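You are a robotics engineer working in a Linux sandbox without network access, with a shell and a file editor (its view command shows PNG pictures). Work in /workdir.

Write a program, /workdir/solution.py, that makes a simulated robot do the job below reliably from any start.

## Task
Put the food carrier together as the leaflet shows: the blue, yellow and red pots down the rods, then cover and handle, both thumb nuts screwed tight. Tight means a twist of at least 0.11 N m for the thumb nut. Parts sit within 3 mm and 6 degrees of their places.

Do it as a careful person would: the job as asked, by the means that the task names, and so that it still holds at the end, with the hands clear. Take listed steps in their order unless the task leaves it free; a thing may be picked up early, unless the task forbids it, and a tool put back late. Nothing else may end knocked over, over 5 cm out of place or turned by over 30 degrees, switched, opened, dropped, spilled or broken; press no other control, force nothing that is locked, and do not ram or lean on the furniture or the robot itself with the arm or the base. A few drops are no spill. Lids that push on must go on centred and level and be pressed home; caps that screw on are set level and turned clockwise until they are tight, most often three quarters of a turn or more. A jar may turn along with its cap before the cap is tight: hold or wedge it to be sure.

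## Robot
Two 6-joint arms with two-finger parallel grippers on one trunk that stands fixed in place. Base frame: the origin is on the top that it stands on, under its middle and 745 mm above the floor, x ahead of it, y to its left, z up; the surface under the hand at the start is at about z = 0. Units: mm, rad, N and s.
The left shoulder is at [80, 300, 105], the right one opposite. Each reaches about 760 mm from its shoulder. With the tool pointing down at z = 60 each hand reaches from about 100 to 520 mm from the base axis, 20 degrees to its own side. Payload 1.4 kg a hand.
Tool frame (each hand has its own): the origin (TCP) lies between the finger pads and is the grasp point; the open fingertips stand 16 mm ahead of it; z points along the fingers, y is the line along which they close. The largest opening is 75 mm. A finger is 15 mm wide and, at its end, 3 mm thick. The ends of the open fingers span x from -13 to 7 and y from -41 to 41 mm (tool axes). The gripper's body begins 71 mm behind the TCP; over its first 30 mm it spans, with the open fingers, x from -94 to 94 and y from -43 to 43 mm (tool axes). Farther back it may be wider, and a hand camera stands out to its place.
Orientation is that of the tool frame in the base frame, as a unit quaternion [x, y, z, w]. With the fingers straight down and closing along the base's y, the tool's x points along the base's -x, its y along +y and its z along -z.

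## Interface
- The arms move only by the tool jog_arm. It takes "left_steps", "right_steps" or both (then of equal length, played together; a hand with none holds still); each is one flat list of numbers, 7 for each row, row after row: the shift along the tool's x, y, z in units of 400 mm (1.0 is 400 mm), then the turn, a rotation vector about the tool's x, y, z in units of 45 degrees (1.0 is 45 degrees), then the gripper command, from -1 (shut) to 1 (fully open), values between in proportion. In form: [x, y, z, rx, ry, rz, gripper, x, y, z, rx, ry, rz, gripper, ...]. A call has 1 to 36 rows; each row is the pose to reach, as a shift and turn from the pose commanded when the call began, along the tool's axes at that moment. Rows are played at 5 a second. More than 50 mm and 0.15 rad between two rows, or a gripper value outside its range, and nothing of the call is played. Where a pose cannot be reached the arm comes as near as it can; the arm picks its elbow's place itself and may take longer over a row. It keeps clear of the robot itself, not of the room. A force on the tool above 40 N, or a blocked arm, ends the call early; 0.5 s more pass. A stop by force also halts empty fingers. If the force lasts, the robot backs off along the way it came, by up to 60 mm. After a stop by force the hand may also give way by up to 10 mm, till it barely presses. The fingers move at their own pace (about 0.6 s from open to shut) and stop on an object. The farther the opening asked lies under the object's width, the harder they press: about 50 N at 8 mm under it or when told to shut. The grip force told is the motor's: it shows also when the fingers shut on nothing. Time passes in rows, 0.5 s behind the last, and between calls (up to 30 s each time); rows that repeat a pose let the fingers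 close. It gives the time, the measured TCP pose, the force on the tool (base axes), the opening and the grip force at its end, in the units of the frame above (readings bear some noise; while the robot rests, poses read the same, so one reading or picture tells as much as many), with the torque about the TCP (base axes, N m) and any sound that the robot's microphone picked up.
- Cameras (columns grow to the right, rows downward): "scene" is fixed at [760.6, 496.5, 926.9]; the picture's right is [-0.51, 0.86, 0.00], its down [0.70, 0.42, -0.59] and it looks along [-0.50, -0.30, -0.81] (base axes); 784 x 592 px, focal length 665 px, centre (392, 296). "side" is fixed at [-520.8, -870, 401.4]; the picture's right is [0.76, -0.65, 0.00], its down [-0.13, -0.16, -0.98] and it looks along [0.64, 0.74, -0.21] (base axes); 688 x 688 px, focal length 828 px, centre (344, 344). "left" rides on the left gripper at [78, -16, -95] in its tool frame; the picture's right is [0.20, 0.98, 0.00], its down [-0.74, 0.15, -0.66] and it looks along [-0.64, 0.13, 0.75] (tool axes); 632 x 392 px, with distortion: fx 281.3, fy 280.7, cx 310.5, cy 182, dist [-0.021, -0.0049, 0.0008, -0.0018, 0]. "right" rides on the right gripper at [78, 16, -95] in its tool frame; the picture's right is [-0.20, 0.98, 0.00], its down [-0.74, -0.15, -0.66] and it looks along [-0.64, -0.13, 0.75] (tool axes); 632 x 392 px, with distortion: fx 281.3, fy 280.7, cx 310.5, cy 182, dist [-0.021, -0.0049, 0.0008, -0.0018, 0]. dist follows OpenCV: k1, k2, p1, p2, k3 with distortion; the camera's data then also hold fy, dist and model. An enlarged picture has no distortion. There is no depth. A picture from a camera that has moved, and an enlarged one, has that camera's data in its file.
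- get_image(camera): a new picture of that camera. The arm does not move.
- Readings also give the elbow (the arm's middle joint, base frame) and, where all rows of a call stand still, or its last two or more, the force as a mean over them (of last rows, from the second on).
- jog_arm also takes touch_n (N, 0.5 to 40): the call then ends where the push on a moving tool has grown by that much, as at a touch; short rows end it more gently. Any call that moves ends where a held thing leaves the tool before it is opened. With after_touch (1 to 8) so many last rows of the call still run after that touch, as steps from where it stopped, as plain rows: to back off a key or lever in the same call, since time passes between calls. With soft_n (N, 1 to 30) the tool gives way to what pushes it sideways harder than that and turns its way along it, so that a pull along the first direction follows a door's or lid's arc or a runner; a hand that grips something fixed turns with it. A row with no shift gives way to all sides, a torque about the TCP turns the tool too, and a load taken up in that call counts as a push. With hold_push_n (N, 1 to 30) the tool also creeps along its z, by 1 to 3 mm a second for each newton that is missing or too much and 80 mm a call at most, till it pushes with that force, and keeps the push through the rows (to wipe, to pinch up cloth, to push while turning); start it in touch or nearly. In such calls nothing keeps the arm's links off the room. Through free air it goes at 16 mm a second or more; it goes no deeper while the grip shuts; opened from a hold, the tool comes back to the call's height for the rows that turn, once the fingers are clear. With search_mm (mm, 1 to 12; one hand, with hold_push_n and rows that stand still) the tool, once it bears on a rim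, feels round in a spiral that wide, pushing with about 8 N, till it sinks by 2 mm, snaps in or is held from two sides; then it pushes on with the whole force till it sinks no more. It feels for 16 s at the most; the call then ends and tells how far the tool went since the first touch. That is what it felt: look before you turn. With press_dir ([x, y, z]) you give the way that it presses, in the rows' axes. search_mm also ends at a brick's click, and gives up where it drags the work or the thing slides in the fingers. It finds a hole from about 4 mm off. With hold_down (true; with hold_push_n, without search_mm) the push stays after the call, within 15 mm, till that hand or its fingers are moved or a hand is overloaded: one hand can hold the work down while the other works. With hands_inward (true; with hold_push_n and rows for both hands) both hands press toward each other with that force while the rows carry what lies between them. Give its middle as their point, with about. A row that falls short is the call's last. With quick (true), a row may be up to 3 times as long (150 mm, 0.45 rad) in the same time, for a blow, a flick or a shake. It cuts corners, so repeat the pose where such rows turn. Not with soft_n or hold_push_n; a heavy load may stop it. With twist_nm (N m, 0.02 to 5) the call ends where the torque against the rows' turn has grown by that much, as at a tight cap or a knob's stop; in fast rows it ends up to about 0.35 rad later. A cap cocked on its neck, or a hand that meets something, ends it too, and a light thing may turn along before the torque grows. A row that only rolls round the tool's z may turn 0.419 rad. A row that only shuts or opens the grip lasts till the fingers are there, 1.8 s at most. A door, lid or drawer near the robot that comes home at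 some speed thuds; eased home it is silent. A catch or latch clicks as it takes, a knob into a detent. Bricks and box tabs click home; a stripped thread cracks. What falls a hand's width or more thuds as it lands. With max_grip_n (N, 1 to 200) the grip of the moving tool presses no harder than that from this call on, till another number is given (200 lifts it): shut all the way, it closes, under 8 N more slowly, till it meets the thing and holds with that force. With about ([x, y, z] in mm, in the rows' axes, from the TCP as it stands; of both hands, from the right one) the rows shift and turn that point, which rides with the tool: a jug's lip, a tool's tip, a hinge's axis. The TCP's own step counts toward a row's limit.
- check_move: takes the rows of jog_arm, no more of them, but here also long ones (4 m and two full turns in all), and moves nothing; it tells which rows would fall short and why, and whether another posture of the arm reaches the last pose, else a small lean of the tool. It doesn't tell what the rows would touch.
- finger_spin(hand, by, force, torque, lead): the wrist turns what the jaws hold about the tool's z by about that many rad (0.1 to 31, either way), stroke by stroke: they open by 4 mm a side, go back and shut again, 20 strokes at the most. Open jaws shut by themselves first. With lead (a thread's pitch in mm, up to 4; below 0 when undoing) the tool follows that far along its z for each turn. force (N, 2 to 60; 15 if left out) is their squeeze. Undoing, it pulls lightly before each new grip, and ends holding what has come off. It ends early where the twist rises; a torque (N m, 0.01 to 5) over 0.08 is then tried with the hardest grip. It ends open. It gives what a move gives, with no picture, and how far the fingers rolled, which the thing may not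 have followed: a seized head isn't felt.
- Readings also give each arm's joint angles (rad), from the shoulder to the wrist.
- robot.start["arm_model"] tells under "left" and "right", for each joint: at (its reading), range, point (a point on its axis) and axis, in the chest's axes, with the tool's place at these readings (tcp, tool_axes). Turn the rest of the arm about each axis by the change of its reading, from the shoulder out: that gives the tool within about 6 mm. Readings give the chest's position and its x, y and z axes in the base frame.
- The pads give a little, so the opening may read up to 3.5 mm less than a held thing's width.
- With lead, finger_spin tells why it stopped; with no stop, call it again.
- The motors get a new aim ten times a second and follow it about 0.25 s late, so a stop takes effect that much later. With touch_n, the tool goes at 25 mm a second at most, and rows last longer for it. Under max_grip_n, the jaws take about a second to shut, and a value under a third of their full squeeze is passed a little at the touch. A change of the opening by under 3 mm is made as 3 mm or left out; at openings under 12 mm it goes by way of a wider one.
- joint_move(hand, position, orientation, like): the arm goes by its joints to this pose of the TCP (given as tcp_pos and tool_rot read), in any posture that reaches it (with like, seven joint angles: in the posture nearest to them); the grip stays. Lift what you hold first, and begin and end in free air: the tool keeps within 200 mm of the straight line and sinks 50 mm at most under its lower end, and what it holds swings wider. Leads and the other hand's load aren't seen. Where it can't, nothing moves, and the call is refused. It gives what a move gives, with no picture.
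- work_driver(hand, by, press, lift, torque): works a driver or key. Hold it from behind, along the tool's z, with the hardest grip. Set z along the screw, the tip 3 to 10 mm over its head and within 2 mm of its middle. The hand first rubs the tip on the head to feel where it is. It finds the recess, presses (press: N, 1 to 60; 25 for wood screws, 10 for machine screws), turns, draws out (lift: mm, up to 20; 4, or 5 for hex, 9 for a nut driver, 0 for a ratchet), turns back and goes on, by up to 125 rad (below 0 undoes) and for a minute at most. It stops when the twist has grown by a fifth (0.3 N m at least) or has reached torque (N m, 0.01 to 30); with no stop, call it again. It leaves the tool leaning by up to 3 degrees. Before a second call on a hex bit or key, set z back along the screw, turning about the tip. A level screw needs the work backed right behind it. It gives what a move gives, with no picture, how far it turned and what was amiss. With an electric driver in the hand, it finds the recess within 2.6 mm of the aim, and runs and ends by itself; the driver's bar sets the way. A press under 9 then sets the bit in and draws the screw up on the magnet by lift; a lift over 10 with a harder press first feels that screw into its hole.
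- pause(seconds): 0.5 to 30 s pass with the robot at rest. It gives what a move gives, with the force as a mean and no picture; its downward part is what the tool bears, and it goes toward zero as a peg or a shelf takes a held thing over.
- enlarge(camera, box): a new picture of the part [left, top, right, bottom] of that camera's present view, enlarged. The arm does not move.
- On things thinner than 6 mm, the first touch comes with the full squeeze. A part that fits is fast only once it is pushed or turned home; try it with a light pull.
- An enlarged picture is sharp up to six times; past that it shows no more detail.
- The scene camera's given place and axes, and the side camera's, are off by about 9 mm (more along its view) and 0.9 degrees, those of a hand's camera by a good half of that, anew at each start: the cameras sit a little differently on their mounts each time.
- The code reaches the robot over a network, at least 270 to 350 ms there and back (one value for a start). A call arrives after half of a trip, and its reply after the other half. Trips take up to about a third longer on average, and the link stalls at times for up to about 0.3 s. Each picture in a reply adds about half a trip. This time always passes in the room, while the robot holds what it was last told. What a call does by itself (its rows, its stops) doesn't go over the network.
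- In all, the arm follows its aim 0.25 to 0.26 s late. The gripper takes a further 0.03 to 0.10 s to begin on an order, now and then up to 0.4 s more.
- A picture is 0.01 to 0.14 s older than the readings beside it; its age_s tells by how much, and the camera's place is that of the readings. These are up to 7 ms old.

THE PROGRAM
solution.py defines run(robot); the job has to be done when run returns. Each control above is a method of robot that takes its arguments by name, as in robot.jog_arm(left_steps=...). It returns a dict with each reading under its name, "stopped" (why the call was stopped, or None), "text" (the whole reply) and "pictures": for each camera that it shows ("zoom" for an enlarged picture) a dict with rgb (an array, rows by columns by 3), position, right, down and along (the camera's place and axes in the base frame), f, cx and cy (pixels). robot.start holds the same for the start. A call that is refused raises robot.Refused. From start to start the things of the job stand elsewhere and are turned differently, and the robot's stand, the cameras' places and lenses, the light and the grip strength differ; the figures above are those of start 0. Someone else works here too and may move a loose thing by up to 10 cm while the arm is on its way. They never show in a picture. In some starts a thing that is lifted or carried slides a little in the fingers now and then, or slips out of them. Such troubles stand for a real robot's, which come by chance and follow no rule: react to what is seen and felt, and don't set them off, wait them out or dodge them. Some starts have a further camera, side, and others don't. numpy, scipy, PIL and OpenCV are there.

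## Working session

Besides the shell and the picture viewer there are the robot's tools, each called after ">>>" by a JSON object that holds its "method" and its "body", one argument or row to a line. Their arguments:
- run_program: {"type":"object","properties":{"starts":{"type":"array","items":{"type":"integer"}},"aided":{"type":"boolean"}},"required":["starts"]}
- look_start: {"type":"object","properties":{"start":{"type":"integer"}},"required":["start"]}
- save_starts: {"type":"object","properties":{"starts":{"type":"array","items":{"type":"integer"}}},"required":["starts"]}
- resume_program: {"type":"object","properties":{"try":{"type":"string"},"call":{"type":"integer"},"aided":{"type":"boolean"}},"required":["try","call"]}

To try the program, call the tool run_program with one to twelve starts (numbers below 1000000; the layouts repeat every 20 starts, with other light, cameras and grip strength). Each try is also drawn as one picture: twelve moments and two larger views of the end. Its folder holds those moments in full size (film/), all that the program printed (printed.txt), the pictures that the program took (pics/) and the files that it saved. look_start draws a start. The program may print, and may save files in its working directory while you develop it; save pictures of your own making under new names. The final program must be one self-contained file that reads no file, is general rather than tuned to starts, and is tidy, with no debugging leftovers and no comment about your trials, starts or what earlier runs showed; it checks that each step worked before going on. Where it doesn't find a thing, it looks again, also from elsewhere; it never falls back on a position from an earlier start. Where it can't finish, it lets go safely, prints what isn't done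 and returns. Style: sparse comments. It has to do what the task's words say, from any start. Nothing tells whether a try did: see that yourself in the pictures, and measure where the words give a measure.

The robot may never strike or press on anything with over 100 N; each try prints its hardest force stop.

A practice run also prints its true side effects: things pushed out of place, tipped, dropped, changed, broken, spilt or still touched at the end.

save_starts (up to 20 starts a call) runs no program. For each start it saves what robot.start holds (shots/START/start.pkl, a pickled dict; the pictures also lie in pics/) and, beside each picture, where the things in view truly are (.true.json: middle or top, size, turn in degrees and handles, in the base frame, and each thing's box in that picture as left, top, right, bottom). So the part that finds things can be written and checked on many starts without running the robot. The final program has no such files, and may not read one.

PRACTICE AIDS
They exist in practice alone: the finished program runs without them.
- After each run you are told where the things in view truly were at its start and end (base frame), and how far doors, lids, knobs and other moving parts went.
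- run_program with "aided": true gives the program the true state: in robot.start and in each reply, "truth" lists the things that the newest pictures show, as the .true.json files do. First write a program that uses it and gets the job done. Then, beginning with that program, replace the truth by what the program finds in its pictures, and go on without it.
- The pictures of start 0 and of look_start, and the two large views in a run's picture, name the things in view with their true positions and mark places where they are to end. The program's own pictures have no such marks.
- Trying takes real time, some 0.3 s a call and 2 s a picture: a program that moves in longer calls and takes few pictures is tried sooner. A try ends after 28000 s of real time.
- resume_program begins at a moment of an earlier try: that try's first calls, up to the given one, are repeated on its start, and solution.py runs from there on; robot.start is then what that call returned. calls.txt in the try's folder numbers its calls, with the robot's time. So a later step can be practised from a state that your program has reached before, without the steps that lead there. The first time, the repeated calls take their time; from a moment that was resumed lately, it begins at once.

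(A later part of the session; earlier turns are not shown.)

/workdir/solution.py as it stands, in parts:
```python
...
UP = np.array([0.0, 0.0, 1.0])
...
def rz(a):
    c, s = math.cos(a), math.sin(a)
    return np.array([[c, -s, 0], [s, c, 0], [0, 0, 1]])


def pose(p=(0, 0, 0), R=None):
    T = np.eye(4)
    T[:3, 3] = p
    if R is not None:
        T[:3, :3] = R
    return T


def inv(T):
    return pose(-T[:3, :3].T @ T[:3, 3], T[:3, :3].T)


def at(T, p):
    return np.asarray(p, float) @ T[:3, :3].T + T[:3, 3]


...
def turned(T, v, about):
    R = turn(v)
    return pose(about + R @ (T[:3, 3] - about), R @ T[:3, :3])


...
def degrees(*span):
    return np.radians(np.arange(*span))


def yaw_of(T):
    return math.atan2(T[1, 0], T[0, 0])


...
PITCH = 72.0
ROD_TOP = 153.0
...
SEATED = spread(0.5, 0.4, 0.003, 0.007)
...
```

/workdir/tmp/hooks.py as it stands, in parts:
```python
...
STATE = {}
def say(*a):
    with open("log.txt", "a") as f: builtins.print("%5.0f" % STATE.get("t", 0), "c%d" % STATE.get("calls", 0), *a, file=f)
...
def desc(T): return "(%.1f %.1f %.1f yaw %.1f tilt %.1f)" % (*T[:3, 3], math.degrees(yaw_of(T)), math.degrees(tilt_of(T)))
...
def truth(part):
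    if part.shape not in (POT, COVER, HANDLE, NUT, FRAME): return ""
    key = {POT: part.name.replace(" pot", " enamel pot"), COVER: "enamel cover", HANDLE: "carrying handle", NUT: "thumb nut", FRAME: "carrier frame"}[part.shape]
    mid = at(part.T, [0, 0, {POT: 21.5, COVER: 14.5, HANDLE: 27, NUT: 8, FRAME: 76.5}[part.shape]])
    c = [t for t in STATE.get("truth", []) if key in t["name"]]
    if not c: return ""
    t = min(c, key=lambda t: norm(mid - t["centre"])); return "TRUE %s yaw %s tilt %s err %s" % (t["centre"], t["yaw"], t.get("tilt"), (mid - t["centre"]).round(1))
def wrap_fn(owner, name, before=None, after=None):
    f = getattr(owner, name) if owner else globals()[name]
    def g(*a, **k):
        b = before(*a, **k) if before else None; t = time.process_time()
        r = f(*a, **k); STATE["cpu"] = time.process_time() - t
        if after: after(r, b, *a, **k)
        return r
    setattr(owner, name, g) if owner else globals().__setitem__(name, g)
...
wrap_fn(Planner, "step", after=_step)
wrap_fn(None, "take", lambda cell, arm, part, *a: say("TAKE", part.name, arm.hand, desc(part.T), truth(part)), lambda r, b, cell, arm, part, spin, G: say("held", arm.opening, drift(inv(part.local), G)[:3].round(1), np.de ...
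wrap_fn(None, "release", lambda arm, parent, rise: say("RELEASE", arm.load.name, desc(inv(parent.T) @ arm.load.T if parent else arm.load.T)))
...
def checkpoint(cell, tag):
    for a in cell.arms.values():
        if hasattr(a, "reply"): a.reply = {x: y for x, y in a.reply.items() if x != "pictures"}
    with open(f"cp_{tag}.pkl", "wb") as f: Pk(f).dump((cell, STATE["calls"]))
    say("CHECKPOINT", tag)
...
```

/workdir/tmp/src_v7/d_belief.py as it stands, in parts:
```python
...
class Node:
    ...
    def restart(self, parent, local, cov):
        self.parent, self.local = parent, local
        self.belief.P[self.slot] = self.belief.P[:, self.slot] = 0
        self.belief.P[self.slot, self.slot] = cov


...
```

```bash
cd /workdir; cat src/e_cell.py src/g_hold.py
```

```text
# ---------------------------------------------------- seeing and travelling

DOWN = np.diag([-1.0, 1.0, -1.0])
TRUNK = np.array([[0, 0, 900, 60.0], [60, 300, 170, 60], [60, -300, 170, 60]])
PARKED = np.array([[0.25, -0.5, 1.75, 1.2, 0, 0], [0.25, -0.5, 2.2, 0.7, 0, 0], [-0.2, -0.5, 1.75, 1.2, 0, 0]])

# How far things may move unseen.
NUDGED = spread(8, 0, 0, 0.08)
TOUCHED = spread(0.6, 0, 0, 0.008)
SLID = spread(3, 3, 0.06, 0.06)
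SPUN = spread(1.2, 1.2, 0.01, 0.1)
SEATED = spread(0.5, 0.4, 0.003, 0.007)
SWUNG = spread(1.5, 2.5, 0.04, 0.03)


def tool_axes(heading, pitch, lean=0.0):
    """Fingers down, then pitched toward a heading and leant about it."""
    return rz(heading) @ rx(lean) @ ry(-pitch) @ DOWN


def around(points, margin):
    return np.vstack([points + margin * d for d in np.vstack([np.eye(3), -np.eye(3)])])


def slid_to(T, eye, z):
    """A pose moved along the line of sight to a height."""
    ray = T[:3, 3] - eye
    return shifted(T, ray * (z - T[2, 3]) / ray[2])


def rim_distance(tray, points):
    """How far points lie outside the crest of a tray's rim."""
    return (np.abs((points[..., :2] - tray[:2, 3]) @ tray[:2, :2]) - TRAY_HALF + 4).max(-1)


def post_distance(balls, posts):
    out = np.hypot(*(balls[:, None, :2] - posts[:, :2]).T).T - posts[:, 3]
    above = balls[:, 2:3] - posts[:, 2]
    distance = np.where((out > 0) & (above > 0), np.hypot(out, above), np.maximum(out, above))
    return (distance - balls[:, 3:]).min()


class Cell:
    """The robot, the parts and what is believed about them."""

    def __init__(self, robot):
        self.robot, self.belief = robot, Belief()
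        self.random = np.random.default_rng(0)
        self.arms = {hand: Arm(robot, self.belief, hand) for hand in SIDE}
        self.lens = Lens(robot.start["pictures"]["scene"])
        slop = both(self.lens.T) @ spread(5, 9, 0.01, 0.01) @ both(self.lens.T).T
        self.scene = Node(self.belief, None, self.lens.T, slop)
        self.frame = Part(self.belief, "frame", FRAME, 0.0, 0.0)
        self.pots = [Part(self.belief, "pot", POT, 2.5, 6.0) for _ in range(3)]
        self.cover = Part(self.belief, "cover", COVER, 1.5, 123.6)
        self.handle = Part(self.belief, "handle", HANDLE, 1.0, 137.4)
        self.nuts = [Part(self.belief, which + " thumb nut", NUT, 0.4, 146.7, end)
                     for which, end in (("first", 1), ("second", -1))]
        self.parts = [self.frame, *self.pots, self.cover, self.handle, *self.nuts]
        self.stack = [self.frame]
        self.far_edge = math.inf
        self.trays_seen = []

    @property
    def trays(self):
        """The trays' poses. They are kept as the scene camera saw them, so they improve along with its own."""
        seen = [slid_to(self.scene.T @ T, self.scene.T[:3, 3], 0.0) for T in self.trays_seen]
        return [pose(T[:3, 3], rz(yaw_of(T))) for T in seen]

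    def floor_at(self, point):
        return TRAY_FLOOR * any(rim_distance(tray, point) < 0 for tray in self.trays)

    def other(self, arm):
        return self.arms[OTHER[arm.hand]]

    def by_nearness(self, y):
        return sorted(self.arms.values(), key=lambda arm: abs(arm.seat[1, 3] - y))

    def eye(self, arm):
        """The camera node and lens of an arm, or of the scene camera for None."""
        camera, lens = (arm.camera, arm.lens) if arm else (self.scene, self.lens)
        lens.T = camera.T
        return camera, lens

    def picture(self, arm, points=None):
        """A view, enlarged around the points if any are given; None if they are out of sight."""
        lens = self.eye(arm)[1]
        low, high = np.zeros(2), lens.size.astype(float)
        if points is not None:
            uv, depth = lens.project(points)
            uv = np.clip(uv[depth > 20], 0, lens.size)
            if not len(uv) or np.ptp(uv, axis=0).min() < 4:
                return None
            half = lens.size * np.clip(((np.ptp(uv, axis=0) + 12) / lens.size).max(), 1 / 6, 1) / 2
            middle = np.clip((uv.min(0) + uv.max(0)) / 2, half, lens.size - half)
            low, high = middle - half, middle + half
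        box = [int(round(x)) for x in (*low, *high)]
        pic = self.robot.enlarge(camera=arm.hand if arm else "scene", box=box)["pictures"]["zoom"]
        if arm:
            arm.follow(inverse(arm.hand, camera_pose(pic) @ inv(arm.mount)))
        return View(pic)

    def screens(self, but=(), arms=None):
        """The solids of the arms and of all parts but some."""
        blocks = [b for p in self.parts if p.known and p not in but for b in p.shape.blocks(p.T)]
        return blocks + [b for a in (self.arms.values() if arms is None else arms) for b in a.blocks(a.q, a.opening)]

    def aim(self, view, arm, but):
        camera = self.eye(arm)[0]
        view.T, view.blocks = camera.T, self.screens(but)
        view.blocks = [(T, planes) for T, planes in view.blocks
                       if (planes[:, :3] @ at(inv(T), view.T[:3, 3]) + planes[:, 3]).max() > 0]
        return camera

    def sight(self, view, arm, part, slop=None):
        """Fits a part in a view and takes that in; slop is how far it may have moved. Returns a good trace or None."""
        if view is None:
            return None
        camera = self.aim(view, arm, [part])
        T, _, cov = self.belief.relate(part, camera)
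        trace = lock(view, part.shape, T, cov)
        if trace.share < 0.25 and not (part is self.frame and trace.weight.sum() > 15):
            return None
        if slop is not None and trace.share > 0.4 and (trace.quality() < 0.68 or trace.surprise > 4):
            moved = lock(view, part.shape, T, cov + slop)
            if moved.quality() > max(0.66, trace.quality() + (0.04 if trace.surprise < 4 else -0.01)):
                (self.frame if part.parent is self.frame else part).loosen(slop)
                for mover in {arm} ^ {part.parent}:
                    if isinstance(mover, Arm):
                        mover.loosen()
                trace = moved
        if trace.quality() < GOOD or trace.surprise > 6:
            return None
        self.belief.update(part, camera, trace)
        return trace

    def sight_carrier(self, view, arm):
        """Fits the upper parts of the carrier and its frame; the first that shows may have been nudged."""
        seen = False
        for part in dict.fromkeys([*self.stack[:-3:-1], self.frame]):
            may_move = not seen and (part is not self.frame or len(self.stack) == 1)
            seen |= bool(self.sight(view, arm, part, NUDGED if may_move else None))
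        return seen

    def outline(self, parts, margin):
        return around(np.vstack([at(p.T, p.shape.rows[::3, :3]) for p in parts]), margin)

    def look(self, arm, parts, slop=None, margin=8.0):
        """Takes one picture of some parts and returns those that were seen in it."""
        doubt = max(math.sqrt(np.trace(self.belief.relate(p, self.eye(arm)[0])[2][:3, :3])) for p in parts)
        view = self.picture(arm, self.outline(parts, margin + 1.5 * doubt))
        return [p for p in parts if self.sight(view, arm, p, slop)]

    def look_at_fingers(self, arm):
        """Finds where the hand's camera sits, from the fingertips in its picture."""
        shape = fingertip_shape(arm.opening)
        view = self.picture(arm, at(arm.T, brick((-15, 15), (-58, 58), (-26, 34))))
        view.T = arm.camera.T
        T, _, cov = self.belief.relate(arm, arm.camera)
        trace = lock(view, shape, T, cov)
        if trace.quality() > 0.68 and trace.surprise < 5:
            self.belief.update(arm, arm.camera, trace)
            return True
        return False

    def posts(self, but=()):
        rows = [TRUNK]
        for part in self.parts:
            if part.known and part not in but and not isinstance(part.parent, Arm):
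                if tilt_of(part.T) < 0.3:
                    rows.append(placed(part.T, part.shape.posts))
                else:
                    rows.append(placed(part.T, part.shape.balls) + np.outer(part.shape.balls[:, 3], [0, 0, 1, 0]))
        return np.vstack(rows)

    def gauge(self, arm, opening, load=None, but=(), beside=None):
        """A function of posture: the room (mm) around an arm and its load, given as (shape, pose in the tool).
        beside lists the postures of the other arm that count."""
        posts, trays, other = self.posts(but), self.trays, self.other(arm)
        neighbours = [b for q in ([other.q] if beside is None else beside) for b in other.balls(q, other.opening)]
        if other.load and beside is None:
            neighbours.append(placed(other.load.T, other.load.shape.balls))
        neighbours = np.vstack(neighbours + [[[0, 0, 1e4, 10]]])
        neighbours = neighbours[(neighbours[:, 3] > 9) | (np.arange(len(neighbours)) % 8 == 0)]
        unseen = max([p.shape.posts[:, 2].max() for p in self.parts if not p.known], default=0)
        strays = np.array([(x + r + 17, y) for x, y, _, r in self.posts() if x + r + 17 > self.far_edge]).reshape(-1, 2)

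        def room(q):
            hand, limbs = arm.balls(q, opening)
            if load:
                hand = np.vstack([hand, placed(arm.tool(q) @ load[1], load[0].balls)])
            every = np.vstack([hand, limbs])
            x, z, r = every[:, 0], every[:, 2], every[:, 3]
            apart = (cdist(every[:, :3], neighbours[:, :3]) - r[:, None] - neighbours[:, 3]).min()
            folded = (cdist(hand[:, :3], limbs[:7, :3]) - hand[:, 3:] - limbs[:7, 3]).min()
            ground = z + 2 * (r < 15)
            ground[:len(hand)] -= unseen
            for out in (rim_distance(tray, every) for tray in trays):
                ground = np.minimum(ground - TRAY_FLOOR * (out < 0), np.hypot(out, z - TRAY_RIM + 6) - 7)
            bays = strays[:, 0] - 2 * np.maximum(np.abs(every[:, 1:2] - strays[:, 1]) - 60, 0)
            wall = bays.max(1, initial=self.far_edge) + 0.45 * z
            return min(post_distance(hand, posts), post_distance(limbs, posts[len(TRUNK):]) if len(posts) > 3 else 99,
                       (ground - r).min(), (wall - x - r).min(), apart - 45, folded - 10)
        return room

    def travel(self, arm, goal, grip=None):
        """Takes an arm and its load to a posture along a free path."""
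        if slack(goal) < 0:
            raise Trouble(f"the {arm.hand} arm cannot reach")
        load = (arm.load.shape, arm.load.local) if arm.load else None
        room, start = self.gauge(arm, grip or arm.opening, load), arm.q
        at_start, at_goal = room(start), room(goal)

        def free(corners, wanted):
            rows = np.array(arm.pace(corners, 12.0))
            need = np.minimum(wanted, np.minimum(at_start - 1 + 100 * np.abs(rows - start).max(1),
                                                 at_goal - 1 + 100 * np.abs(rows - goal).max(1)))
            return all(room(rows[k]) > need[k] for k in self.random.permutation(len(rows)))

        def detour(share, size):
            lift = size * abs(self.random.normal()) * np.array([0, -1, 0, 0.5, 0, 0])
            q = start + share * (goal - start) + lift + 0.4 * size * self.random.normal(size=6)
            return np.clip(q, JOINT_LOW + 0.06, np.minimum(JOINT_HIGH - 0.06, [9, 9, 2.25, 9, 9, 9]))

        ways = [[start, detour(self.random.uniform(0, 0.4), s), detour(self.random.uniform(0.6, 1), s), goal]
                for s in np.linspace(0.05, 0.7, 400)]
        ways.sort(key=lambda way: (np.abs(np.diff(way, axis=0)) @ [3, 3, 3, 1.5, 1.5, 1]).sum())
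        for wanted in (30.0, 15.0):
            for way in [[start, goal]] + ways:
                if free(way, wanted):
                    return arm.play(arm.pace(way, 28.0), grip=grip)
        raise Trouble(f"no free path for the {arm.hand} arm")

    def park(self, arm, spot=None):
        """Draws an arm back to where it hides little of a spot, by default the carrier's, from the scene camera."""
        spot = self.frame.T[:2, 3] if spot is None else spot
        points = at(pose([*spot, 0]), brick(*[(-90, -30, 30, 90)] * 2, (0, 60, 120)))
        rests = PARKED * [SIDE[arm.hand], 1, 1, 1, 1, 1]
        rest = rests[np.argmin([hidden(points, self.scene.T[:3, 3], arm.blocks(q, FULL_OPENING)).mean() + 0.1 * k
                                for k, q in enumerate(rests)])]
        if np.abs(arm.q - rest).max() > 0.1:
            self.travel(arm, rest)

    def vantage(self, arm, points, distance, elevation, blocks, beside=None, worth=None):
        """A posture from which the arm's camera has a clear view of the points, or None."""
        target = np.mean(points, 0)
        room = self.gauge(arm, arm.opening, beside=beside)
        ahead = math.atan2(*(target - arm.seat[:3, 3])[1::-1])
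        best, found = (-math.inf, None), 0
        for _ in range(2500):
            heading, steep = ahead + self.random.uniform(-1.4, 1.4), max(0.3, elevation + 0.25 * self.random.normal())
            far = distance * self.random.uniform(0.9, 1.4)
            R = rz(heading) @ ry(steep + math.pi / 2) @ rz(math.pi / 2 + self.random.uniform(-0.5, 0.5))
            C = pose(target - far * R[:, 2], R @ rx(-self.random.uniform(0.15, 0.3)))
            q = arm.solve(C @ inv(arm.camera.local))
            if slack(q) < 0.12 or q[2] > 2.25 or room(q) < 30:
                continue
            arm.lens.T = C
            seen = arm.lens.shows(points, 15) & ~hidden(points, C[:3, 3], blocks + arm.blocks(q, arm.opening)[:4])
            if seen.mean() < 0.35:
                continue
            score = (4 * seen.mean() - abs(steep - elevation) - far / distance - 0.15 * np.abs(q - arm.q).sum()
                     + (worth(C) if worth else 0))
            best, found = max(best, (score, q), key=lambda b: b[0]), found + 1
            if found >= 80:
                break
        return best[1]


# ------------------------------------------------------- taking and placing

# For each kind of part: finger opening to take it, width when held, height of the mouths of its holes.
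OPENING = {POT: 26.0, COVER: 46.0, HANDLE: 36.0, NUT: 42.0}
WIDTH = {POT: 4.3, COVER: 22.8, HANDLE: 16.6, NUT: 24.3}
MOUTH = {POT: 27.3, COVER: 6.1, HANDLE: 0.0, NUT: 0.0}
HOVER = ROD_TOP + 18
RODS = -1


def holding(point, R, depth, aside=0.0):
    """The tool pose with axes R whose pads meet at a point that lies depth ahead of the TCP."""
    return pose(np.array(point) - R @ [aside, 0, depth], R)


def nut_grasp(heading, pitch):
    return holding([0, 0, 11], tool_axes(heading, pitch), 16 - (9 - 8 * math.sin(pitch)) / math.cos(pitch))


def grasps(shape, rest):
    """Tool poses in the frame of a part that lies in one of its rests, each with how much it is liked."""
    if shape is POT:
        return [(holding(rz(spot) @ [59, 0, 31], tool_axes(spot + turn_by, pitch), 8),
                 -0.25 * abs(math.cos(spot)) - 0.3 * abs(pitch - 0.4))
                for spot in degrees(50, 131, 10) for turn_by in (math.pi / 2, -math.pi / 2) for pitch in degrees(10, 46, 5)]
    if shape is COVER:
        return [(holding([0, 0, 23], tool_axes(heading, pitch), 7), -0.3 * pitch)
                for heading in degrees(0, 180, 10) for pitch in degrees(10, 41, 5)]
    if shape is HANDLE and rest == 0:
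        return [(holding([0, 0, 45.2], tool_axes(0, pitch, lean), 3), -0.3 * math.hypot(pitch - 0.2, lean))
                for pitch in degrees(-10, 41, 5) for lean in degrees(-40, 41, 5)]
    if shape is HANDLE:
        return [(holding([0, 0, 45.2], tool_axes(0, pitch, lean), 11), -0.3 * abs(pitch - 0.2))
                for pitch in degrees(0, 31, 5) for lean in np.r_[degrees(65, 91, 5), -degrees(65, 91, 5)]]
    if rest == 0:
        return [(nut_grasp(0, pitch), -0.2 * pitch) for pitch in degrees(15, 46, 5)]
    if rest == 1:
        by_faces = [(holding([0, 0, 8], rx(k * math.pi / 2) @ ry(math.pi / 2 - 0.45), 11), -0.1) for k in (1, -1)]
        return by_faces + [(holding([0, 0, 10.5], tool_axes(0, pitch), 11), -0.05 * abs(pitch - 0.8))
                           for pitch in degrees(-135, 136, 5)]
    return [(holding([0, 0, 10.5], tool_axes(0, math.pi + pitch), 12.5, 0.8 + 5 * math.sin(pitch)), 0.0)
            for pitch in degrees(-35, 46, 5)]


def spins(shape):
    """The turns about its axis that leave a shape the same."""
    return degrees(0, 360, 15 if shape is NUT else 180)


def backed(T, distance):
    return T @ pose([0, 0, -distance])


def on_rods(cell, part, z, spin):
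    return cell.frame.T @ pose([part.end * PITCH, 0, z], rz(spin))


def rating(arm, poses, room):
    """How comfortably an arm passes through some tool poses."""
    postures = []
    for T in poses:
        postures.append(arm.solve(T))
        if slack(postures[-1]) < 0.07 or postures[-1][2] > 2.35:
            return -math.inf
    clear, stretch = min(map(room, postures)), 1.1 - min(q[2] for q in postures)
    return min(*map(slack, postures), 0.3) + 0.04 * min(clear - 10, 0) - 0.2 * max(stretch, 0) if clear > 1 else -math.inf


class Planner:
    """Grasps and ways for one part. A goal is RODS, or the number of a rest in which to put it on a free spot."""

    def __init__(self, cell, part):
        self.cell, self.part = cell, part
        self.rooms, self.rated = {}, {}

    def room(self, arm, opening):
        if (arm, opening) not in self.rooms:
            self.rooms[arm, opening] = self.cell.gauge(arm, opening, but=[self.part], beside=[])
        return self.rooms[arm, opening]

    def spots(self, rest):
        """Level poses at a few free spots for the part in a rest, as near as may be to where both hands reach."""
        cell, margin = self.cell, 55 if self.part.shape is NUT else 32
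        posts, trays, balls = cell.posts([self.part]), cell.trays, placed(rest, self.part.shape.balls)

        def free(T):
            there = placed(T, balls)
            return (post_distance(there * [1, 1, 0, 1], posts) > margin
                    and all((np.abs(rim_distance(tray, there)) > there[:, 3] + 32).all() for tray in trays))

        grid = [np.array([x, y, 0.0]) for x in range(200, 421, 20) for y in range(-300, 501, 20)]
        spots = []
        for p in sorted(grid, key=lambda p: norm(p - [260, 0, 0])):
            if len(spots) < 4 and all(norm(p - spot[0][:3, 3]) > 80 for spot in spots):
                poses = list(filter(free, (pose(p + cell.floor_at(p) * UP, rz(yaw)) for yaw in degrees(0, 360, 15))))
                spots += [poses] * (len(poses) >= 8)
        return spots

    def all_ways(self, goal):
        """Each way as poses of the part from above to its place, with how much it is liked."""
        cell, part = self.cell, self.part
        if goal == RODS:
            return [([on_rods(cell, part, z, spin) for z in np.linspace(HOVER, part.seat, 4)], 0.0) for spin in spins(part.shape)]
        rest, middle = part.shape.rests[goal][0], part.shape.balls[:, :3].mean(0)
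        leans = (0, 0.2, -0.2) if part.shape is NUT and part.fallen else (0,)
        return [([shifted(T, z * UP) @ turned(rest, [0, lean, 0], at(rest, middle)) for z in (50, 0)], -0.5 * abs(lean) - 0.03 * k)
                for k, spot in enumerate(self.spots(rest)) for T in spot for lean in leans]

    def ways(self, arm, G, goal):
        """The ways to a goal that an arm can go with a grasp, with their ratings, best first."""
        key = arm, goal, G.tobytes()
        if key not in self.rated:
            room = self.room(arm, WIDTH[self.part.shape] + 11)
            if goal not in self.rated:
                self.rated[goal] = self.all_ways(goal)
            rated = [(liking + rating(arm, [T @ G for T in way], room), way) for way, liking in self.rated[goal]]
            self.rated[key] = sorted((option for option in rated if option[0] > -math.inf), key=lambda option: -option[0])
        return self.rated[key]

    def step(self, T, arms, goals):
        """The first goal that the part can be taken to from T, with the best arm, spin and grasp; None if there is none."""
        shape, rest = self.part.shape, rest_of(self.part.shape, T)
        picks = []
        for arm, spin, (G, liking) in itertools.product(arms, spins(shape), grasps(shape, rest)):
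            tool = T @ pose(R=rz(spin)) @ G
            if tool[2, 2] < -0.5 and (shape is not NUT or abs(tool[2, 1]) < 0.15 + 0.5 * (rest != 1)):
                score = liking + rating(arm, (shifted(tool, 60 * UP), backed(tool, 60), tool), self.room(arm, OPENING[shape]))
                if score > -math.inf:
                    picks.append((score, arm, spin, G))
        picks.sort(key=lambda pick: -pick[0])
        for goal in goals:
            best = (-math.inf, None)
            for score, arm, spin, G in picks:
                if score + 0.3 > best[0] and self.ways(arm, G, goal):
                    best = max(best, (score + self.ways(arm, G, goal)[0][0], (goal, arm, spin, G)), key=lambda option: option[0])
            if best[1]:
                return best[1]
        return None


def holds(arm, part):
    by_faces = part.shape is NUT and abs(arm.T[:3, 1] @ part.T[:3, 2]) > 0.7
    return abs(arm.opening - (15.0 if by_faces else WIDTH[part.shape])) < 2.8


def check_hold(cell, arm):
    """Measures how the part lies in the hand; False if it cannot be seen there."""
    return any(cell.look(arm, [arm.load], slop, margin) for slop, margin in ((arm.slip(), 8), (6 * arm.slip(), 25)))


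def take(cell, arm, part, spin, G, undo=0.0):
    """Grasps a part, turns it anticlockwise by undo if it has to come off a thread, and lifts it."""
    part.local = planned = part.T @ pose(R=rz(spin))
    cell.travel(arm, arm.solve(backed(planned @ G, 60)), OPENING[part.shape])
    for distance in (25, 0, None):
        if not cell.look(arm, [part], NUDGED) and distance is not None or gap(part.T, planned)[0] > 15:
            raise Trouble("it is no longer where it was")
        if distance is not None:
            arm.glide(backed(part.T @ G, distance), 12.0)
    arm.settle(part.T @ G, 1.6)
    arm.set_grip(0.0)
    if not holds(arm, part):
        raise Trouble("the fingers did not close on it")
    part.attach(arm)
    arm.load = part
    sideways = both(arm.T) @ np.diag(np.square([0.5, 2, 0.5, 0.02, 0.02, 0.02])) @ both(arm.T).T
    part.loosen(sideways + (0 if part.shape is NUT else 0.3 * arm.slip()))
    if undo:
        arm.glide(turned(arm.T, undo * UP, part.T[:3, 3]), 6.0, free=False)
    arm.glide(shifted(arm.T, 30 * UP), 10.0)
    if not holds(arm, part) or not check_hold(cell, arm):
        raise Trouble("it did not come up with the hand")


def release(arm, parent, rise):
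    part, arm.load = arm.load, None
    part.attach(parent)
    part.loosen(SLID)
    arm.glide(shifted(arm.T, rise * UP), 15.0, grip=WIDTH[part.shape] + 11)


def set_down(cell, arm, goals):
    """Puts the held part on a free spot, if possible so that it can be taken further from there."""
    part = arm.load
    cell.park(cell.other(arm))
    planner, G = Planner(cell, part), inv(part.local)
    options = [(goal, way) for goal in goals for _, way in planner.ways(arm, G, goal)[:12]]
    if not options:
        raise Trouble(f"there is nowhere to put the {part.name}")

    def landing(goal, way):
        rest = part.shape.rests[goal][0]
        heading = way[1] @ inv(rest)
        return pose([*heading[:2, 3], cell.floor_at(heading[:3, 3])], rz(yaw_of(heading))) @ rest

    goal, way = next((o for o in options if planner.step(landing(*o), cell.arms.values(), range(RODS, o[0]))), options[0])
    cell.travel(arm, arm.solve(way[0] @ G))
    check_hold(cell, arm)
    arm.glide(shifted(way[1], 10 * UP) @ inv(part.local), 10.0)
    arm.glide(shifted(way[1], -2.5 * UP) @ inv(part.local), 3.0, free=False)
    release(arm, None, 50)
    part.floor = cell.floor_at(part.T[:3, 3])
    lying(part, landing(goal, way), 6.0)


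def fetch(cell, part):
    """Picks a part up so that it can go on the rods; one that lies badly for that is first set down another way."""
    for _ in range(5):
        if not part.known:
            survey(cell, [part])
        goals = range(RODS, len(part.shape.rests))
        step = Planner(cell, part).step(part.T, cell.arms.values(), goals)
        arm = step[1] if step else cell.by_nearness(part.T[1, 3])[0]
        inspect(cell, arm, part)
        step = Planner(cell, part).step(part.T, [arm], goals)
        if not step:
            continue
        take(cell, arm, part, *step[2:])
        if step[0] == RODS:
            return
        set_down(cell, arm, goals[1:])
    raise Trouble("there is no way to hold it")
```

```bash
cd /workdir; cat src/f_find.py src/i_screw.py
```

```text
# ----------------------------------------------------------- finding things

def tint_of(trace):
    """A measure of the hue of a pot's wall: highest for blue, lowest for red."""
    eye = at(inv(trace.T), trace.view.T[:3, 3])
    wall = np.array(drum(0, 60.3, 16, 25, 72))
    r, g, b = colour(trace, wall[wall[:, :2] @ unit(eye[:2]) > 48])
    return (g - b) / (r - b) if b < 0.62 * r else 1 + b / r


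def plausible(trace):
    """Whether a fit is fair and the colours inside it agree with its shape."""
    if trace.quality() < 0.52 or trace.share < 0.45 or not trace.whole():
        return False
    if trace.shape is COVER:
        return colour(trace, drum(0, 12.2, 19, 24)).sum() < 0.6 * colour(trace, drum(0, 35, 9.5, 9.5)).sum()
    if trace.shape is NUT:
        faces = colour(trace, drum(0, 10, 4.5, 16.3, 16)), colour(trace, drum(0, 13.2, 9, 12, 24))
        blue = [b / r for r, _, b in faces if r > 1]
        return bool(blue) and max(blue) < 0.82 and min(blue) < 0.38
    return True


def rest_of(shape, T):
    """Which of its rests a shape is nearest to."""
    return int(np.argmin([abs(tilt_of(T) - tilt_of(rest)) for rest, _ in shape.rests]))


def lying(part, T, doubt=60.0):
    """Starts a part's estimate afresh: at rest on a top, within doubt of T."""
    rise, tilt = (4.0, 0.07 if part.end else 0.12) if part.fallen else (1.0 if part.seat else 0.3, 0.002)
    part.restart(None, T, spread(doubt, rise, tilt, 0 if part.shape is NUT and abs(T[2, 2]) > 0.7 else 0.55))


def matches(cell, view, camera, part, middle, extent, count, *guesses):
    """The plausible fits of a missing part in a view, in any rest that it may have, best first."""
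    traces, before = [], part.local
    floor = cell.floor_at(middle) if part.fallen else part.floor
    for rest, yaws in part.shape.rests[:None if part.fallen else 1]:
        guesses += tuple(candidates(view, part.shape, rest, yaws, np.r_[middle, floor], extent, count))
    for T in guesses:
        lying(part, T)
        cov = cell.belief.relate(part, camera)[2]
        traces.append(respun(fit(view, part.shape, T, T, cov, 8.0 if part.fallen and not part.end else 4.0), T, cov))
        traces[-1].start = T
    lying(part, before)
    # An upturned nut shows nearly all the edges of an upright one, but not the other way round.
    return sorted(filter(plausible, traces), key=lambda trace: -trace.quality() - 0.07 * (trace.T[2, 2] < -0.7))


def discover(cell, arm, missing, middle, extent):
    """Searches one camera's picture of a region for missing parts; returns spots that need a closer look."""
    corners = np.array(brick(*[(c - e - 60, c, c + e + 60) for c, e in zip(middle, extent)], (0, 60)))
    view = cell.picture(arm, corners if max(extent) < 300 else None)
    if view is None:
        return []
    for part in cell.parts:
        if arm and part.known and part.shape is POT and not part.parent and norm(part.T[:2, 3] - middle) < 200:
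            cell.sight(view, arm, part)
    camera, leads = cell.aim(view, arm, ()), []
    finds = [trace for probe in {p.shape: p for p in missing if not p.known}.values()
             for trace in matches(cell, view, camera, probe, middle, extent, 8)]
    for find in sorted(finds, key=lambda trace: -trace.quality()):
        wanted = [p for p in missing if not p.known and p.shape is find.shape]
        T = slid_to(camera.T @ inv(view.T) @ find.T, camera.T[:3, 3], find.start[2, 3])
        inside = placed(T, find.shape.posts) * [1, 1, 0, 0]
        if not wanted or post_distance(inside[:1] if wanted[0].fallen else inside, cell.posts()) < 0:
            continue
        close = cell.picture(arm, around(at(T, find.shape.rows[::3, :3]), 14))
        if close is None:
            continue
        cell.aim(close, arm, ())
        centre = at(T, find.shape.rows[:, :3].mean(0))[:2]
        level = pose(T[:3, 3], rz(drift(T, find.start)[5]) @ find.start[:3, :3])
        for trace in matches(cell, close, camera, wanted[0], centre, (35, 35), 2, level)[:1]:
            if trace.quality() < 0.66 or trace.surprise > 7:
                leads.append(centre)
                continue
            tint = tint_of(trace) if trace.shape is POT else 0.0
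            part = min(wanted, key=lambda p: abs(p.tint - tint))
            lying(part, trace.start)
            cell.belief.update(part, camera, trace)
            part.known, part.tint = True, part.tint or tint
    return leads[:2]


def go_and_see(cell, middle, extent):
    """Takes the nearer free hand to where its camera overlooks a region; returns that arm or None."""
    points = at(pose([*middle, 20]), 0.7 * np.array(brick(*[(-e, 0, e) for e in extent], (0, 20))))
    for arm in cell.by_nearness(middle[1]):
        q = None if arm.load else cell.vantage(arm, points, 170 + extent[0], 1.0, cell.screens((), []), beside=[])
        if q is not None:
            cell.park(cell.other(arm))
            cell.travel(arm, q)
            cell.look_at_fingers(arm)
            return arm
    return None


def survey(cell, wanted):
    """Looks for missing parts, first near their last places, with the scene camera and then with the hands."""
    near, leads = wanted[0].T[:2, 3], []
    for spot, region in [(near, (near, (150, 150)))] * (len(wanted) == 1) + [((360, y), TABLE) for y in (-250, 100)]:
        for arm in cell.arms.values():
            cell.park(arm, spot)
        leads += [p for p in discover(cell, None, wanted, *region) if all(norm(p - q) > 30 for q in leads)]
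        if all(p.known for p in wanted):
            return
    patches = [near] + sorted((np.array([x, y]) for x in (400, 220) for y in range(-480, 641, 160)), key=lambda p: norm(p - near))
    while leads or patches:
        middle, extent = (leads.pop(0), (60, 60)) if leads else (patches.pop(0), (130, 130))
        arm = go_and_see(cell, middle, extent)
        if arm:
            leads += discover(cell, arm, wanted, middle, extent) * (extent[0] > 60)
        if all(p.known for p in wanted):
            return
    raise Trouble("cannot find the " + ", ".join(p.name for p in wanted if not p.known))


def find_trays(cell):
    """Takes for trays the best outlines that have parts on them and none across their rims."""
    view = cell.picture(None)
    cell.aim(view, None, ())
    loose = [p for p in cell.parts if p is not cell.frame]
    cov = spread(30, 6, 0.015, 0.1)
    traces = [fit(view, TRAY, T, T, cov, 8.0) for T in candidates(view, TRAY, *TRAY.rests[0], np.r_[TABLE[0], 0], TABLE[1], 24)]
    for trace in sorted(traces, key=lambda t: -t.quality()):
        T = slid_to(trace.T, view.T[:3, 3], 0.0)
        out = [rim_distance(T, placed(p.T, p.shape.posts)) for p in loose]
        held = [p for p, d in zip(loose, out) if d.max() < 12]
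        if trace.quality() > 0.5 and held and all(d.max() < 12 or d.min() > 60 for d in out):
            cell.trays_seen.append(inv(view.T) @ T)
            loose = [p for p in loose if p not in held]


def take_stock(cell):
    """Finds everything, tells the pots apart and notes how far the table is free."""
    for arm in cell.arms.values():
        arm.play(arm.pace([arm.q, arm.q + [0, -0.25, 0, 0.1, 0, 0]], 20.0))
    cell.far_edge = max(arm.T[0, 3] for arm in cell.arms.values()) + 80
    survey(cell, cell.parts)
    cell.far_edge = max(p.T[0, 3] + p.shape.posts[0, 3] for p in cell.parts) + 30
    cell.pots.sort(key=lambda pot: -pot.tint)
    for k, (pot, name) in enumerate(zip(cell.pots, ("blue pot", "yellow pot", "red pot"))):
        pot.name, pot.seat = name, 6.0 + 40 * k
    for arm in cell.arms.values():
        cell.park(arm)
    find_trays(cell)


def look_from_near(cell, arm, part):
    """Takes an arm to where its camera has a part in view; False if there is no such place."""
    cell.park(cell.other(arm))
    points = at(part.T, part.shape.rows[::6, :3])
    points = points[points[:, 2] >= np.percentile(points[:, 2], 20)]
    q = cell.vantage(arm, points, 330 if part.shape is FRAME else 230, 0.9, cell.screens([part], [cell.other(arm)]))
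    if q is not None:
        cell.travel(arm, q)
        cell.look_at_fingers(arm)
    return q is not None


def inspect(cell, arm, part):
    """Looks at a loose part from close by, searching for it anew if it has gone."""
    for _ in range(3):
        if not part.known:
            survey(cell, [part])
        if not look_from_near(cell, arm, part):
            break
        if not part.fallen and cell.look(arm, [part], NUDGED):
            return
        part.known, before = False, part.T
        discover(cell, arm, [part], before[:2, 3], (120, 120))
        if part.known and gap(part.T, before)[0] < 40:
            cell.look(None, [part])
            return
        part.fallen |= not part.known and part is not cell.frame
    raise Trouble(f"cannot get a close look at the {part.name}")


def find_carrier(cell):
    """Finds the frame again together with what sits on it."""
    for arm in cell.arms.values():
        cell.park(arm)
    frame, before = cell.frame, cell.frame.T
    riders = [p for p in cell.parts if p.known and frame in (p, p.parent)]
    frame.shape = joined(cell.stack)
    for part in riders:
        part.known = False
    try:
        survey(cell, [frame])
    finally:
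        frame.shape = FRAME
        if not frame.known:
            frame.restart(None, before, NUDGED + spread(0, 0.3, 0.002, 0))
        for part in riders:
            part.known = True
    frame.local = frame.local @ pose(R=rz(math.pi * round(wrap(yaw_of(before) - yaw_of(frame.T)) / math.pi)))
    frame.loosen(TOUCHED)


# ------------------------------------------------------------ the thumb nuts
# The carrier stands loose, and its friction on the table exceeds the twist asked for. So a nut that takes
# it along is tight, and cannot be overturned.

GAPE = 35.0
TIGHT = 0.11
TWIST_NOISE = 0.04


def tightness(nut):
    """The twist (N m) at a nut's last stops, less what the joints' friction adds to the reading."""
    return np.mean(nut.stops[-2:]) - np.median(nut.idle or [0.0])


def nut_tool(centre, heading, pitch):
    return pose(centre + 2.5 * UP) @ nut_grasp(heading, pitch)


def swing(cell, arm, nut, pitch):
    """The widest clockwise run of headings over which the open fingers can go round a nut."""
    room, centre = cell.gauge(arm, GAPE, but=[nut], beside=[]), at(cell.frame.T, [nut.end * PITCH, 0, 141])
    headings = math.atan2(*(centre - arm.seat[:3, 3])[1::-1]) + degrees(90, -91, -5)
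    tools = [nut_tool(centre, heading, pitch) for heading in headings]
    runs, count = ndimage.label([rating(arm, [T, shifted(T, 7 * UP), backed(T, 30)], lambda q: room(q) - 2) > -math.inf
                                 for T in tools])
    return max([headings[runs == k + 1] for k in range(count)] + [[]], key=len)


class Screwer:
    """The hand that is best placed for a nut, at work on it."""

    def __init__(self, cell, nut):
        self.cell, self.nut = cell, nut
        self.carrier = joined(cell.stack)
        self.sight([None])
        options = [(arm, pitch, swing(cell, arm, nut, pitch)) for arm in cell.arms.values() for pitch in degrees(15, 51, 5)]
        self.arm, self.pitch, self.swing = max(options, key=lambda option: min(len(option[2]), 26) - 8 * option[1])
        if len(self.swing) < 4:
            raise Trouble("there is no room to turn it")
        self.heading, self.gripping = self.swing[0], False

    def centre(self):
        return at(self.cell.frame.T, [self.nut.end * PITCH, 0, self.nut.local[2, 3]])

    def tool(self, heading):
        return nut_tool(self.centre(), heading, self.pitch)

    def height(self):
        """How far the nut stands above the handle's foot."""
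        return self.nut.local[2, 3] - self.cell.handle.seat - 4

    def twist(self):
        """The torque against clockwise turning, about the nut's axis."""
        reply, hand = self.arm.reply, self.arm.hand
        lever = (self.arm.T[:3, 3] - self.centre()) / 1000
        return reply[hand + "_torque"][2] + np.cross(lever, reply[hand + "_wrist_force"])[2]

    def sight(self, eyes, angle=0.0):
        """Measures carrier and nut; returns how much of the nut's last turn by an angle the carrier has shared."""
        cell, frame = self.cell, self.cell.frame
        yaw, points = yaw_of(frame.T), cell.outline([self.nut, *cell.stack[-2:]], 8 + 60 * angle)
        views = [(eye, view) for eye in eyes if (view := cell.picture(eye, points))]
        frame.loosen(TOUCHED)
        for part in cell.stack[-2:]:
            part.loosen(0.1 * SEATED)

        def agreement(T):
            covs = [cell.belief.relate(frame, cell.aim(view, eye, cell.stack))[2] for eye, view in views]
            return sum(fit(view, self.carrier, T, T, cov, 2.0).matched() for (_, view), cov in zip(views, covs))

        if angle > 0:
            ways = [turned(frame.T, -a * UP, self.centre()) for a in np.arange(0, angle + 0.025, 0.025)]
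            frame.local = ways[np.argmax([agreement(T) - 0.002 * k for k, T in enumerate(ways)])]
            frame.loosen(TOUCHED)
        seen = [cell.sight_carrier(view, eye) | bool(cell.sight(view, eye, self.nut)) for eye, view in views]
        if not any(seen) and len(eyes) > 1:
            raise Trouble("the carrier is not where it was")
        return wrap(yaw - yaw_of(frame.T))

    def come(self):
        """Brings the open fingers round the nut."""
        self.cell.park(self.cell.other(self.arm))
        self.cell.travel(self.arm, self.arm.solve(backed(self.tool(self.heading), 28)), GAPE)
        self.sight([None, self.arm])
        self.arm.glide(backed(self.tool(self.heading), 8), 8.0)

    def arc(self, heading, step, grip):
        arm = self.arm
        headings = np.linspace(self.heading, heading, 2 + int(abs(heading - self.heading) / 0.08))[1:]
        postures = [arm.solve(self.tool(h)) for h in headings]
        if min(map(slack, postures)) < 0:
            raise Trouble("it is out of reach")
        arm.play(arm.pace([arm.q] + postures, step), not self.gripping, grip)
        self.heading = heading + wrap(math.atan2(-arm.T[0, 1], arm.T[1, 1]) - heading)

    def turn(self, angle, step):
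        """Turns the nut clockwise by up to an angle, with a new grip if the swing is used up."""
        if self.gripping and self.heading - self.swing[-1] < min(angle, 0.2):
            fresh = swing(self.cell, self.arm, self.nut, self.pitch)
            if len(fresh) > 3 and fresh[-1] - 0.3 < self.heading < fresh[0]:
                self.swing = fresh
            self.gripping = False
            self.arc(self.swing[0], 40.0, GAPE)
        grip = None if self.gripping else 0.0
        if not self.gripping:
            self.sight([None, self.arm])
            self.arm.settle(self.tool(self.heading), 1.8, 2)
        before, self.gripping = self.heading, True
        self.arc(max(self.swing[-1], self.heading - angle), step, grip)
        if not holds(self.arm, self.nut):
            raise Trouble("the fingers missed it")
        return before - self.heading

    def advance(self, angle):
        self.nut.local = shifted(self.nut.local, -angle / (2 * math.pi) * THREAD_LEAD * UP)
        self.nut.loosen(spread(0.03, 0.05 * angle, 0, 0))

    def run_down(self):
        """Turns the nut down till it all but touches the handle."""
        for _ in range(120):
            left = (self.height() - 0.5) * 2 * math.pi / THREAD_LEAD
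            if left < 0.4:
                return
            angle = self.turn(left, 34.0)
            self.nut.idle.append(self.twist())
            along = self.sight([None, self.arm], angle) if self.twist() > 0.18 else 0.0
            self.advance(angle - along)
            if along > 0.1 and self.height() < 2:
                return
        raise Trouble("it does not go down")

    def tighten(self, expected):
        """Turns in steps that shorten as the expected twist rises, till the carrier turns along.
        Returns how far the nut went."""
        went = shared = twist = 0.0
        while went < 20:
            stride = np.interp(expected, [0.08, 0.17], [0.35 if self.height() > 0 else 0.21, 0.1])
            before, angle = twist, self.turn(float(stride), 10.0)
            twist, along = self.twist(), self.sight([None, self.arm], angle)
            expected = max(twist, 0.85 * expected)
            shared = shared + along if along > 0.2 * angle else 0.0
            self.advance(angle - along)
            if shared > (0.04 if twist > 0.18 else 0.14) or min(twist, before) > 0.28:
                if self.height() > 1:
                    raise Trouble("it sticks above the handle")
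                self.nut.stops.append(twist)
                return went
            went += max(angle - along, 0.02)
        raise Trouble("it does not get tight")


def screw(cell, nut, job):
    """Does a job on a nut, starting over after each mishap."""
    for _ in range(6):
        try:
            screwer = Screwer(cell, nut)
            screwer.come()
            result = job(screwer)
            withdraw(screwer.arm, GAPE)
            return result
        except Trouble as trouble:
            print(f"{nut.name}: {trouble}")
            recover(cell)
            with contextlib.suppress(Trouble):
                find_carrier(cell)
    raise Trouble(f"the {nut.name} is not tight")


def screw_down(cell):
    """Both nuts go down before either is tightened, or the cover would be levered up on the other side.
    Then each is tried with a new grip till it is tight and goes no further."""
    first, second = cell.nuts
    screw(cell, first, Screwer.run_down)
    screw(cell, second, lambda screwer: (screwer.run_down(), screwer.tighten(0.1)))
    screw(cell, first, lambda screwer: screwer.tighten(0.1))
    doubtful = [second, first]
    for _ in range(3):
        doubtful = [nut for nut in doubtful
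                    if screw(cell, nut, lambda screwer: screwer.tighten(0.25)) > 0.7 or tightness(nut) < TIGHT + TWIST_NOISE]
    if doubtful:
        raise Trouble(f"the {doubtful[0].name} does not stay tight")
```

```bash
cd /workdir; sed -i 's/lambda cell, arm, part, \*a: say("TAKE"/lambda cell, arm, part, *a, **k: say("TAKE"/; s/lambda r, b, cell, arm, part, spin, G: say("held"/lambda r, b, cell, arm, part, spin, G, **k: say("held"/' tmp/hooks.py
cat > tmp/sab.py <<'EOF'


# ======== test: first handle mount goes on one rod only, swung aside
_on_rods, _misfit, _settled, _thread = on_rods, misfit, settled, thread
def on_rods(cell, part, z, spin):
    T = _on_rods(cell, part, z, spin)
    return turned(T, STATE["swing"] * UP, at(cell.frame.T, [PITCH, 0, 0])) if part is cell.handle and STATE.get("swing") else T
def misfit(cell, part):
    if part is cell.handle and STATE.get("swing"):
        x, y, z = at(inv(cell.frame.T) @ part.T, [[PITCH, 0, 0], [-PITCH, 0, 0]]).T
        k = np.argmax(x); return math.hypot(x[k] - PITCH, y[k]), z[k:k + 1] - ROD_TOP
    return _misfit(cell, part)
def thread(cell, arm, part):
    if part is cell.handle and not STATE.get("done"):
        STATE["swing"] = math.radians([9, -9, 16, -16, 24, -24, 13, -13][int(abs(cell.robot.start["left_tcp_pos"][0] * 10 + cell.robot.start["right_tcp_pos"][1] * 10)) % 8])
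        say("SABOTAGE swing %.0f" % math.degrees(STATE["swing"]))
    try:
        return _thread(cell, arm, part)
    except Trouble:
        STATE["swing"] = 0
        raise
def settled(cell, eyes, part):
    if part is cell.handle and STATE.get("swing"):
        STATE["swing"], STATE["done"] = 0, True
        spin = round(yaw_of(inv(cell.frame.T) @ part.T) / math.pi) * math.pi
        part.restart(cell.frame, pose([0, 0, part.seat], rz(spin)), SEATED); part.known = True
        say("SABOTAGED", truth(part))
        return True
    return _settled(cell, eyes, part)
wrap_fn(None, "stayed", after=lambda r, b, cell, part: (say("STAYED", r, desc(inv(cell.frame.T) @ part.T), desc(part.T), truth(part), "%.1fs" % STATE["cpu"]), checkpoint(cell, "stayed%d" % STATE["calls"])))
wrap_fn(None, "unmount", lambda cell, nut: say("UNMOUNT", nut.name, nut.known, desc(nut.T)))
def screw_down(cell):
    for nut in cell.nuts: nut.stops.append(0.0)
EOF
./build.sh tmp/hooks.py tmp/sab.py; cat tmp/brief.sh; sed -n 1,140p src/d_belief.py
```

```text
#!/bin/sh
# brief.sh run start [pattern]
f=/workdir/runs/$1_start$2/log.txt
grep -E "${3:-PRINT|TROUBLE|!!|CRASH|SOUND|TRAYS|SETTLED|FIND|TIGHT|Error|SURVEY}" $f | cut -c1-${4:-210}


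# -------------------------------------------------------------- estimation

class Belief:
    """One Gaussian over the errors of both arms, of the cameras and of the places of all parts."""

    def __init__(self):
        self.P = np.zeros((0, 0))
        self.members = []

    def enrol(self, member, cov):
        member.slot = slice(len(self.P), len(self.P) + len(cov))
        self.P = block_diag(self.P, cov)
        self.members.append(member)

    def relate(self, node, camera):
        """A node's pose, its derivative as the camera sees it, and its covariance in a picture."""
        (T, J), (C, K) = node.locate(), camera.locate()
        ray = T[:3, 3] - C[:3, 3]
        H = J - carry(ray) @ K
        scatter = spread(0.12, 0.12, node.blur, node.blur / 2)
        scatter[:3, :3] += node.blur ** 2 * np.outer(ray, ray)
        return T, H, H @ self.P @ H.T + scatter

    def update(self, node, camera, trace):
        T, H, cov = self.relate(node, camera)
        C = camera.T
        gain = self.P @ H.T @ np.linalg.inv(cov)
        self.P += gain @ (trace.cov - cov) @ gain.T
        self.P = (self.P + self.P.T) / 2
        step = gain @ drift(trace.T, T)
        wanted = H @ step
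        for _ in range(2):
            for member in self.members:
                member.absorb(step[member.slot])
            step = gain @ (wanted - drift(C @ inv(camera.T) @ node.T, T))


def both(T):
    return np.kron(np.eye(2), T[:3, :3])


class Node:
    """A frame whose pose in its parent (None: the base frame) is uncertain."""

    blur = 0.004

    def __init__(self, belief, parent, local, cov):
        self.belief, self.parent, self.local = belief, parent, local
        belief.enrol(self, cov)

    @property
    def T(self):
        return self.parent.T @ self.local if self.parent else self.local

    def anchor(self):
        return self.parent.locate() if self.parent else (np.eye(4), np.zeros((6, len(self.belief.P))))

    def locate(self):
        """The pose and its derivative by the belief's state."""
        A, J = self.anchor()
        T = A @ self.local
        J = carry(T[:3, 3] - A[:3, 3]) @ J
        J[:, self.slot] = both(A)
        return T, J

    def absorb(self, d):
        self.local = nudge(self.local, d)

    def attach(self, parent):
        T, J = self.locate()
        self.parent = parent
        A, K = self.anchor()
        change = np.eye(len(self.belief.P))
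        change[self.slot] = both(A).T @ (J - carry(T[:3, 3] - A[:3, 3]) @ K)
        self.belief.P = change @ self.belief.P @ change.T
        self.local = inv(A) @ T

    def loosen(self, cov):
        R = both(self.anchor()[0])
        self.belief.P[self.slot, self.slot] += R.T @ cov @ R

    def restart(self, parent, local, cov):
        self.parent, self.local = parent, local
        self.belief.P[self.slot] = self.belief.P[:, self.slot] = 0
        self.belief.P[self.slot, self.slot] = cov


class Part(Node):
    """A part with its weight (N) and its place in the frame: a height, and for a nut the rod's end (1 or -1)."""

    def __init__(self, belief, name, shape, weight, seat, end=0):
        super().__init__(belief, None, pose([*TABLE[0], 0]), np.eye(6))
        self.name, self.shape, self.weight, self.seat, self.end = name, shape, weight, seat, end
        self.blur = 0.8 / shape.size
        self.floor = 0.0 if shape is FRAME else TRAY_FLOOR
        self.known = self.fallen = False
        self.tint = 0.0
        # For a nut: the twists read while it ran free, and those read where it stopped.
        self.idle, self.stops = [], []


# -------------------------------------------------------------------- arms

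AXES = (2, 1, 1, 1, 0, 2)
FRICTION = np.radians([0.22, 0.52, 0.5, 0.65, 0.55, 0.42])
BACKLASH = np.radians([0.15, 0.03, 0.01, 0.03, 0.08, 0.03])
STIFFNESS = np.array([80, 80, 80, 10, 10, 10]) * 1000.0
OFFSET = np.radians([0.25, 0.3, 0.4, 1.8, 1.3, 1.8])
WANDER = np.radians([0.06, 0.08, 0.06, 0.1, 0.1, 0.1])
FULL_OPENING = 75.0


class Trouble(Exception):
    """A step did not work out."""


class Arm:
    """An arm and, as a node, its tool. Postures are joint readings without the backlash."""

    blur = Node.blur

    def __init__(self, robot, belief, hand):
        self.robot, self.belief, self.hand = robot, belief, hand
        self.seat = pose([60, 300 * SIDE[hand], 0])
        self.base = Node(belief, None, self.seat @ pose(R=ry(-0.015)), spread(6, 3, 0.004, 0.003))
        self.errors = np.r_[0, 0.01, np.zeros(10)]
        belief.enrol(self, np.diag(np.r_[OFFSET, WANDER] ** 2))
        self.command = self.pose_in(robot.start)
        self.reading = inverse(hand, self.command)
        self.side, self.sag, self.friction = np.zeros(6), np.zeros(6), FRICTION
        self.q = self.reading.copy()
        self.opening = self.grip = min(robot.start[hand + "_finger_gap"], FULL_OPENING)
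        self.load = None
        self.lens = Lens(robot.start["pictures"][hand])
        self.mount = inv(self.command) @ self.lens.T
        slop = both(self.mount) @ spread(3.5, 7, 0.007, 0.007) @ both(self.mount).T
        self.camera = Node(belief, self, self.mount, slop)
```

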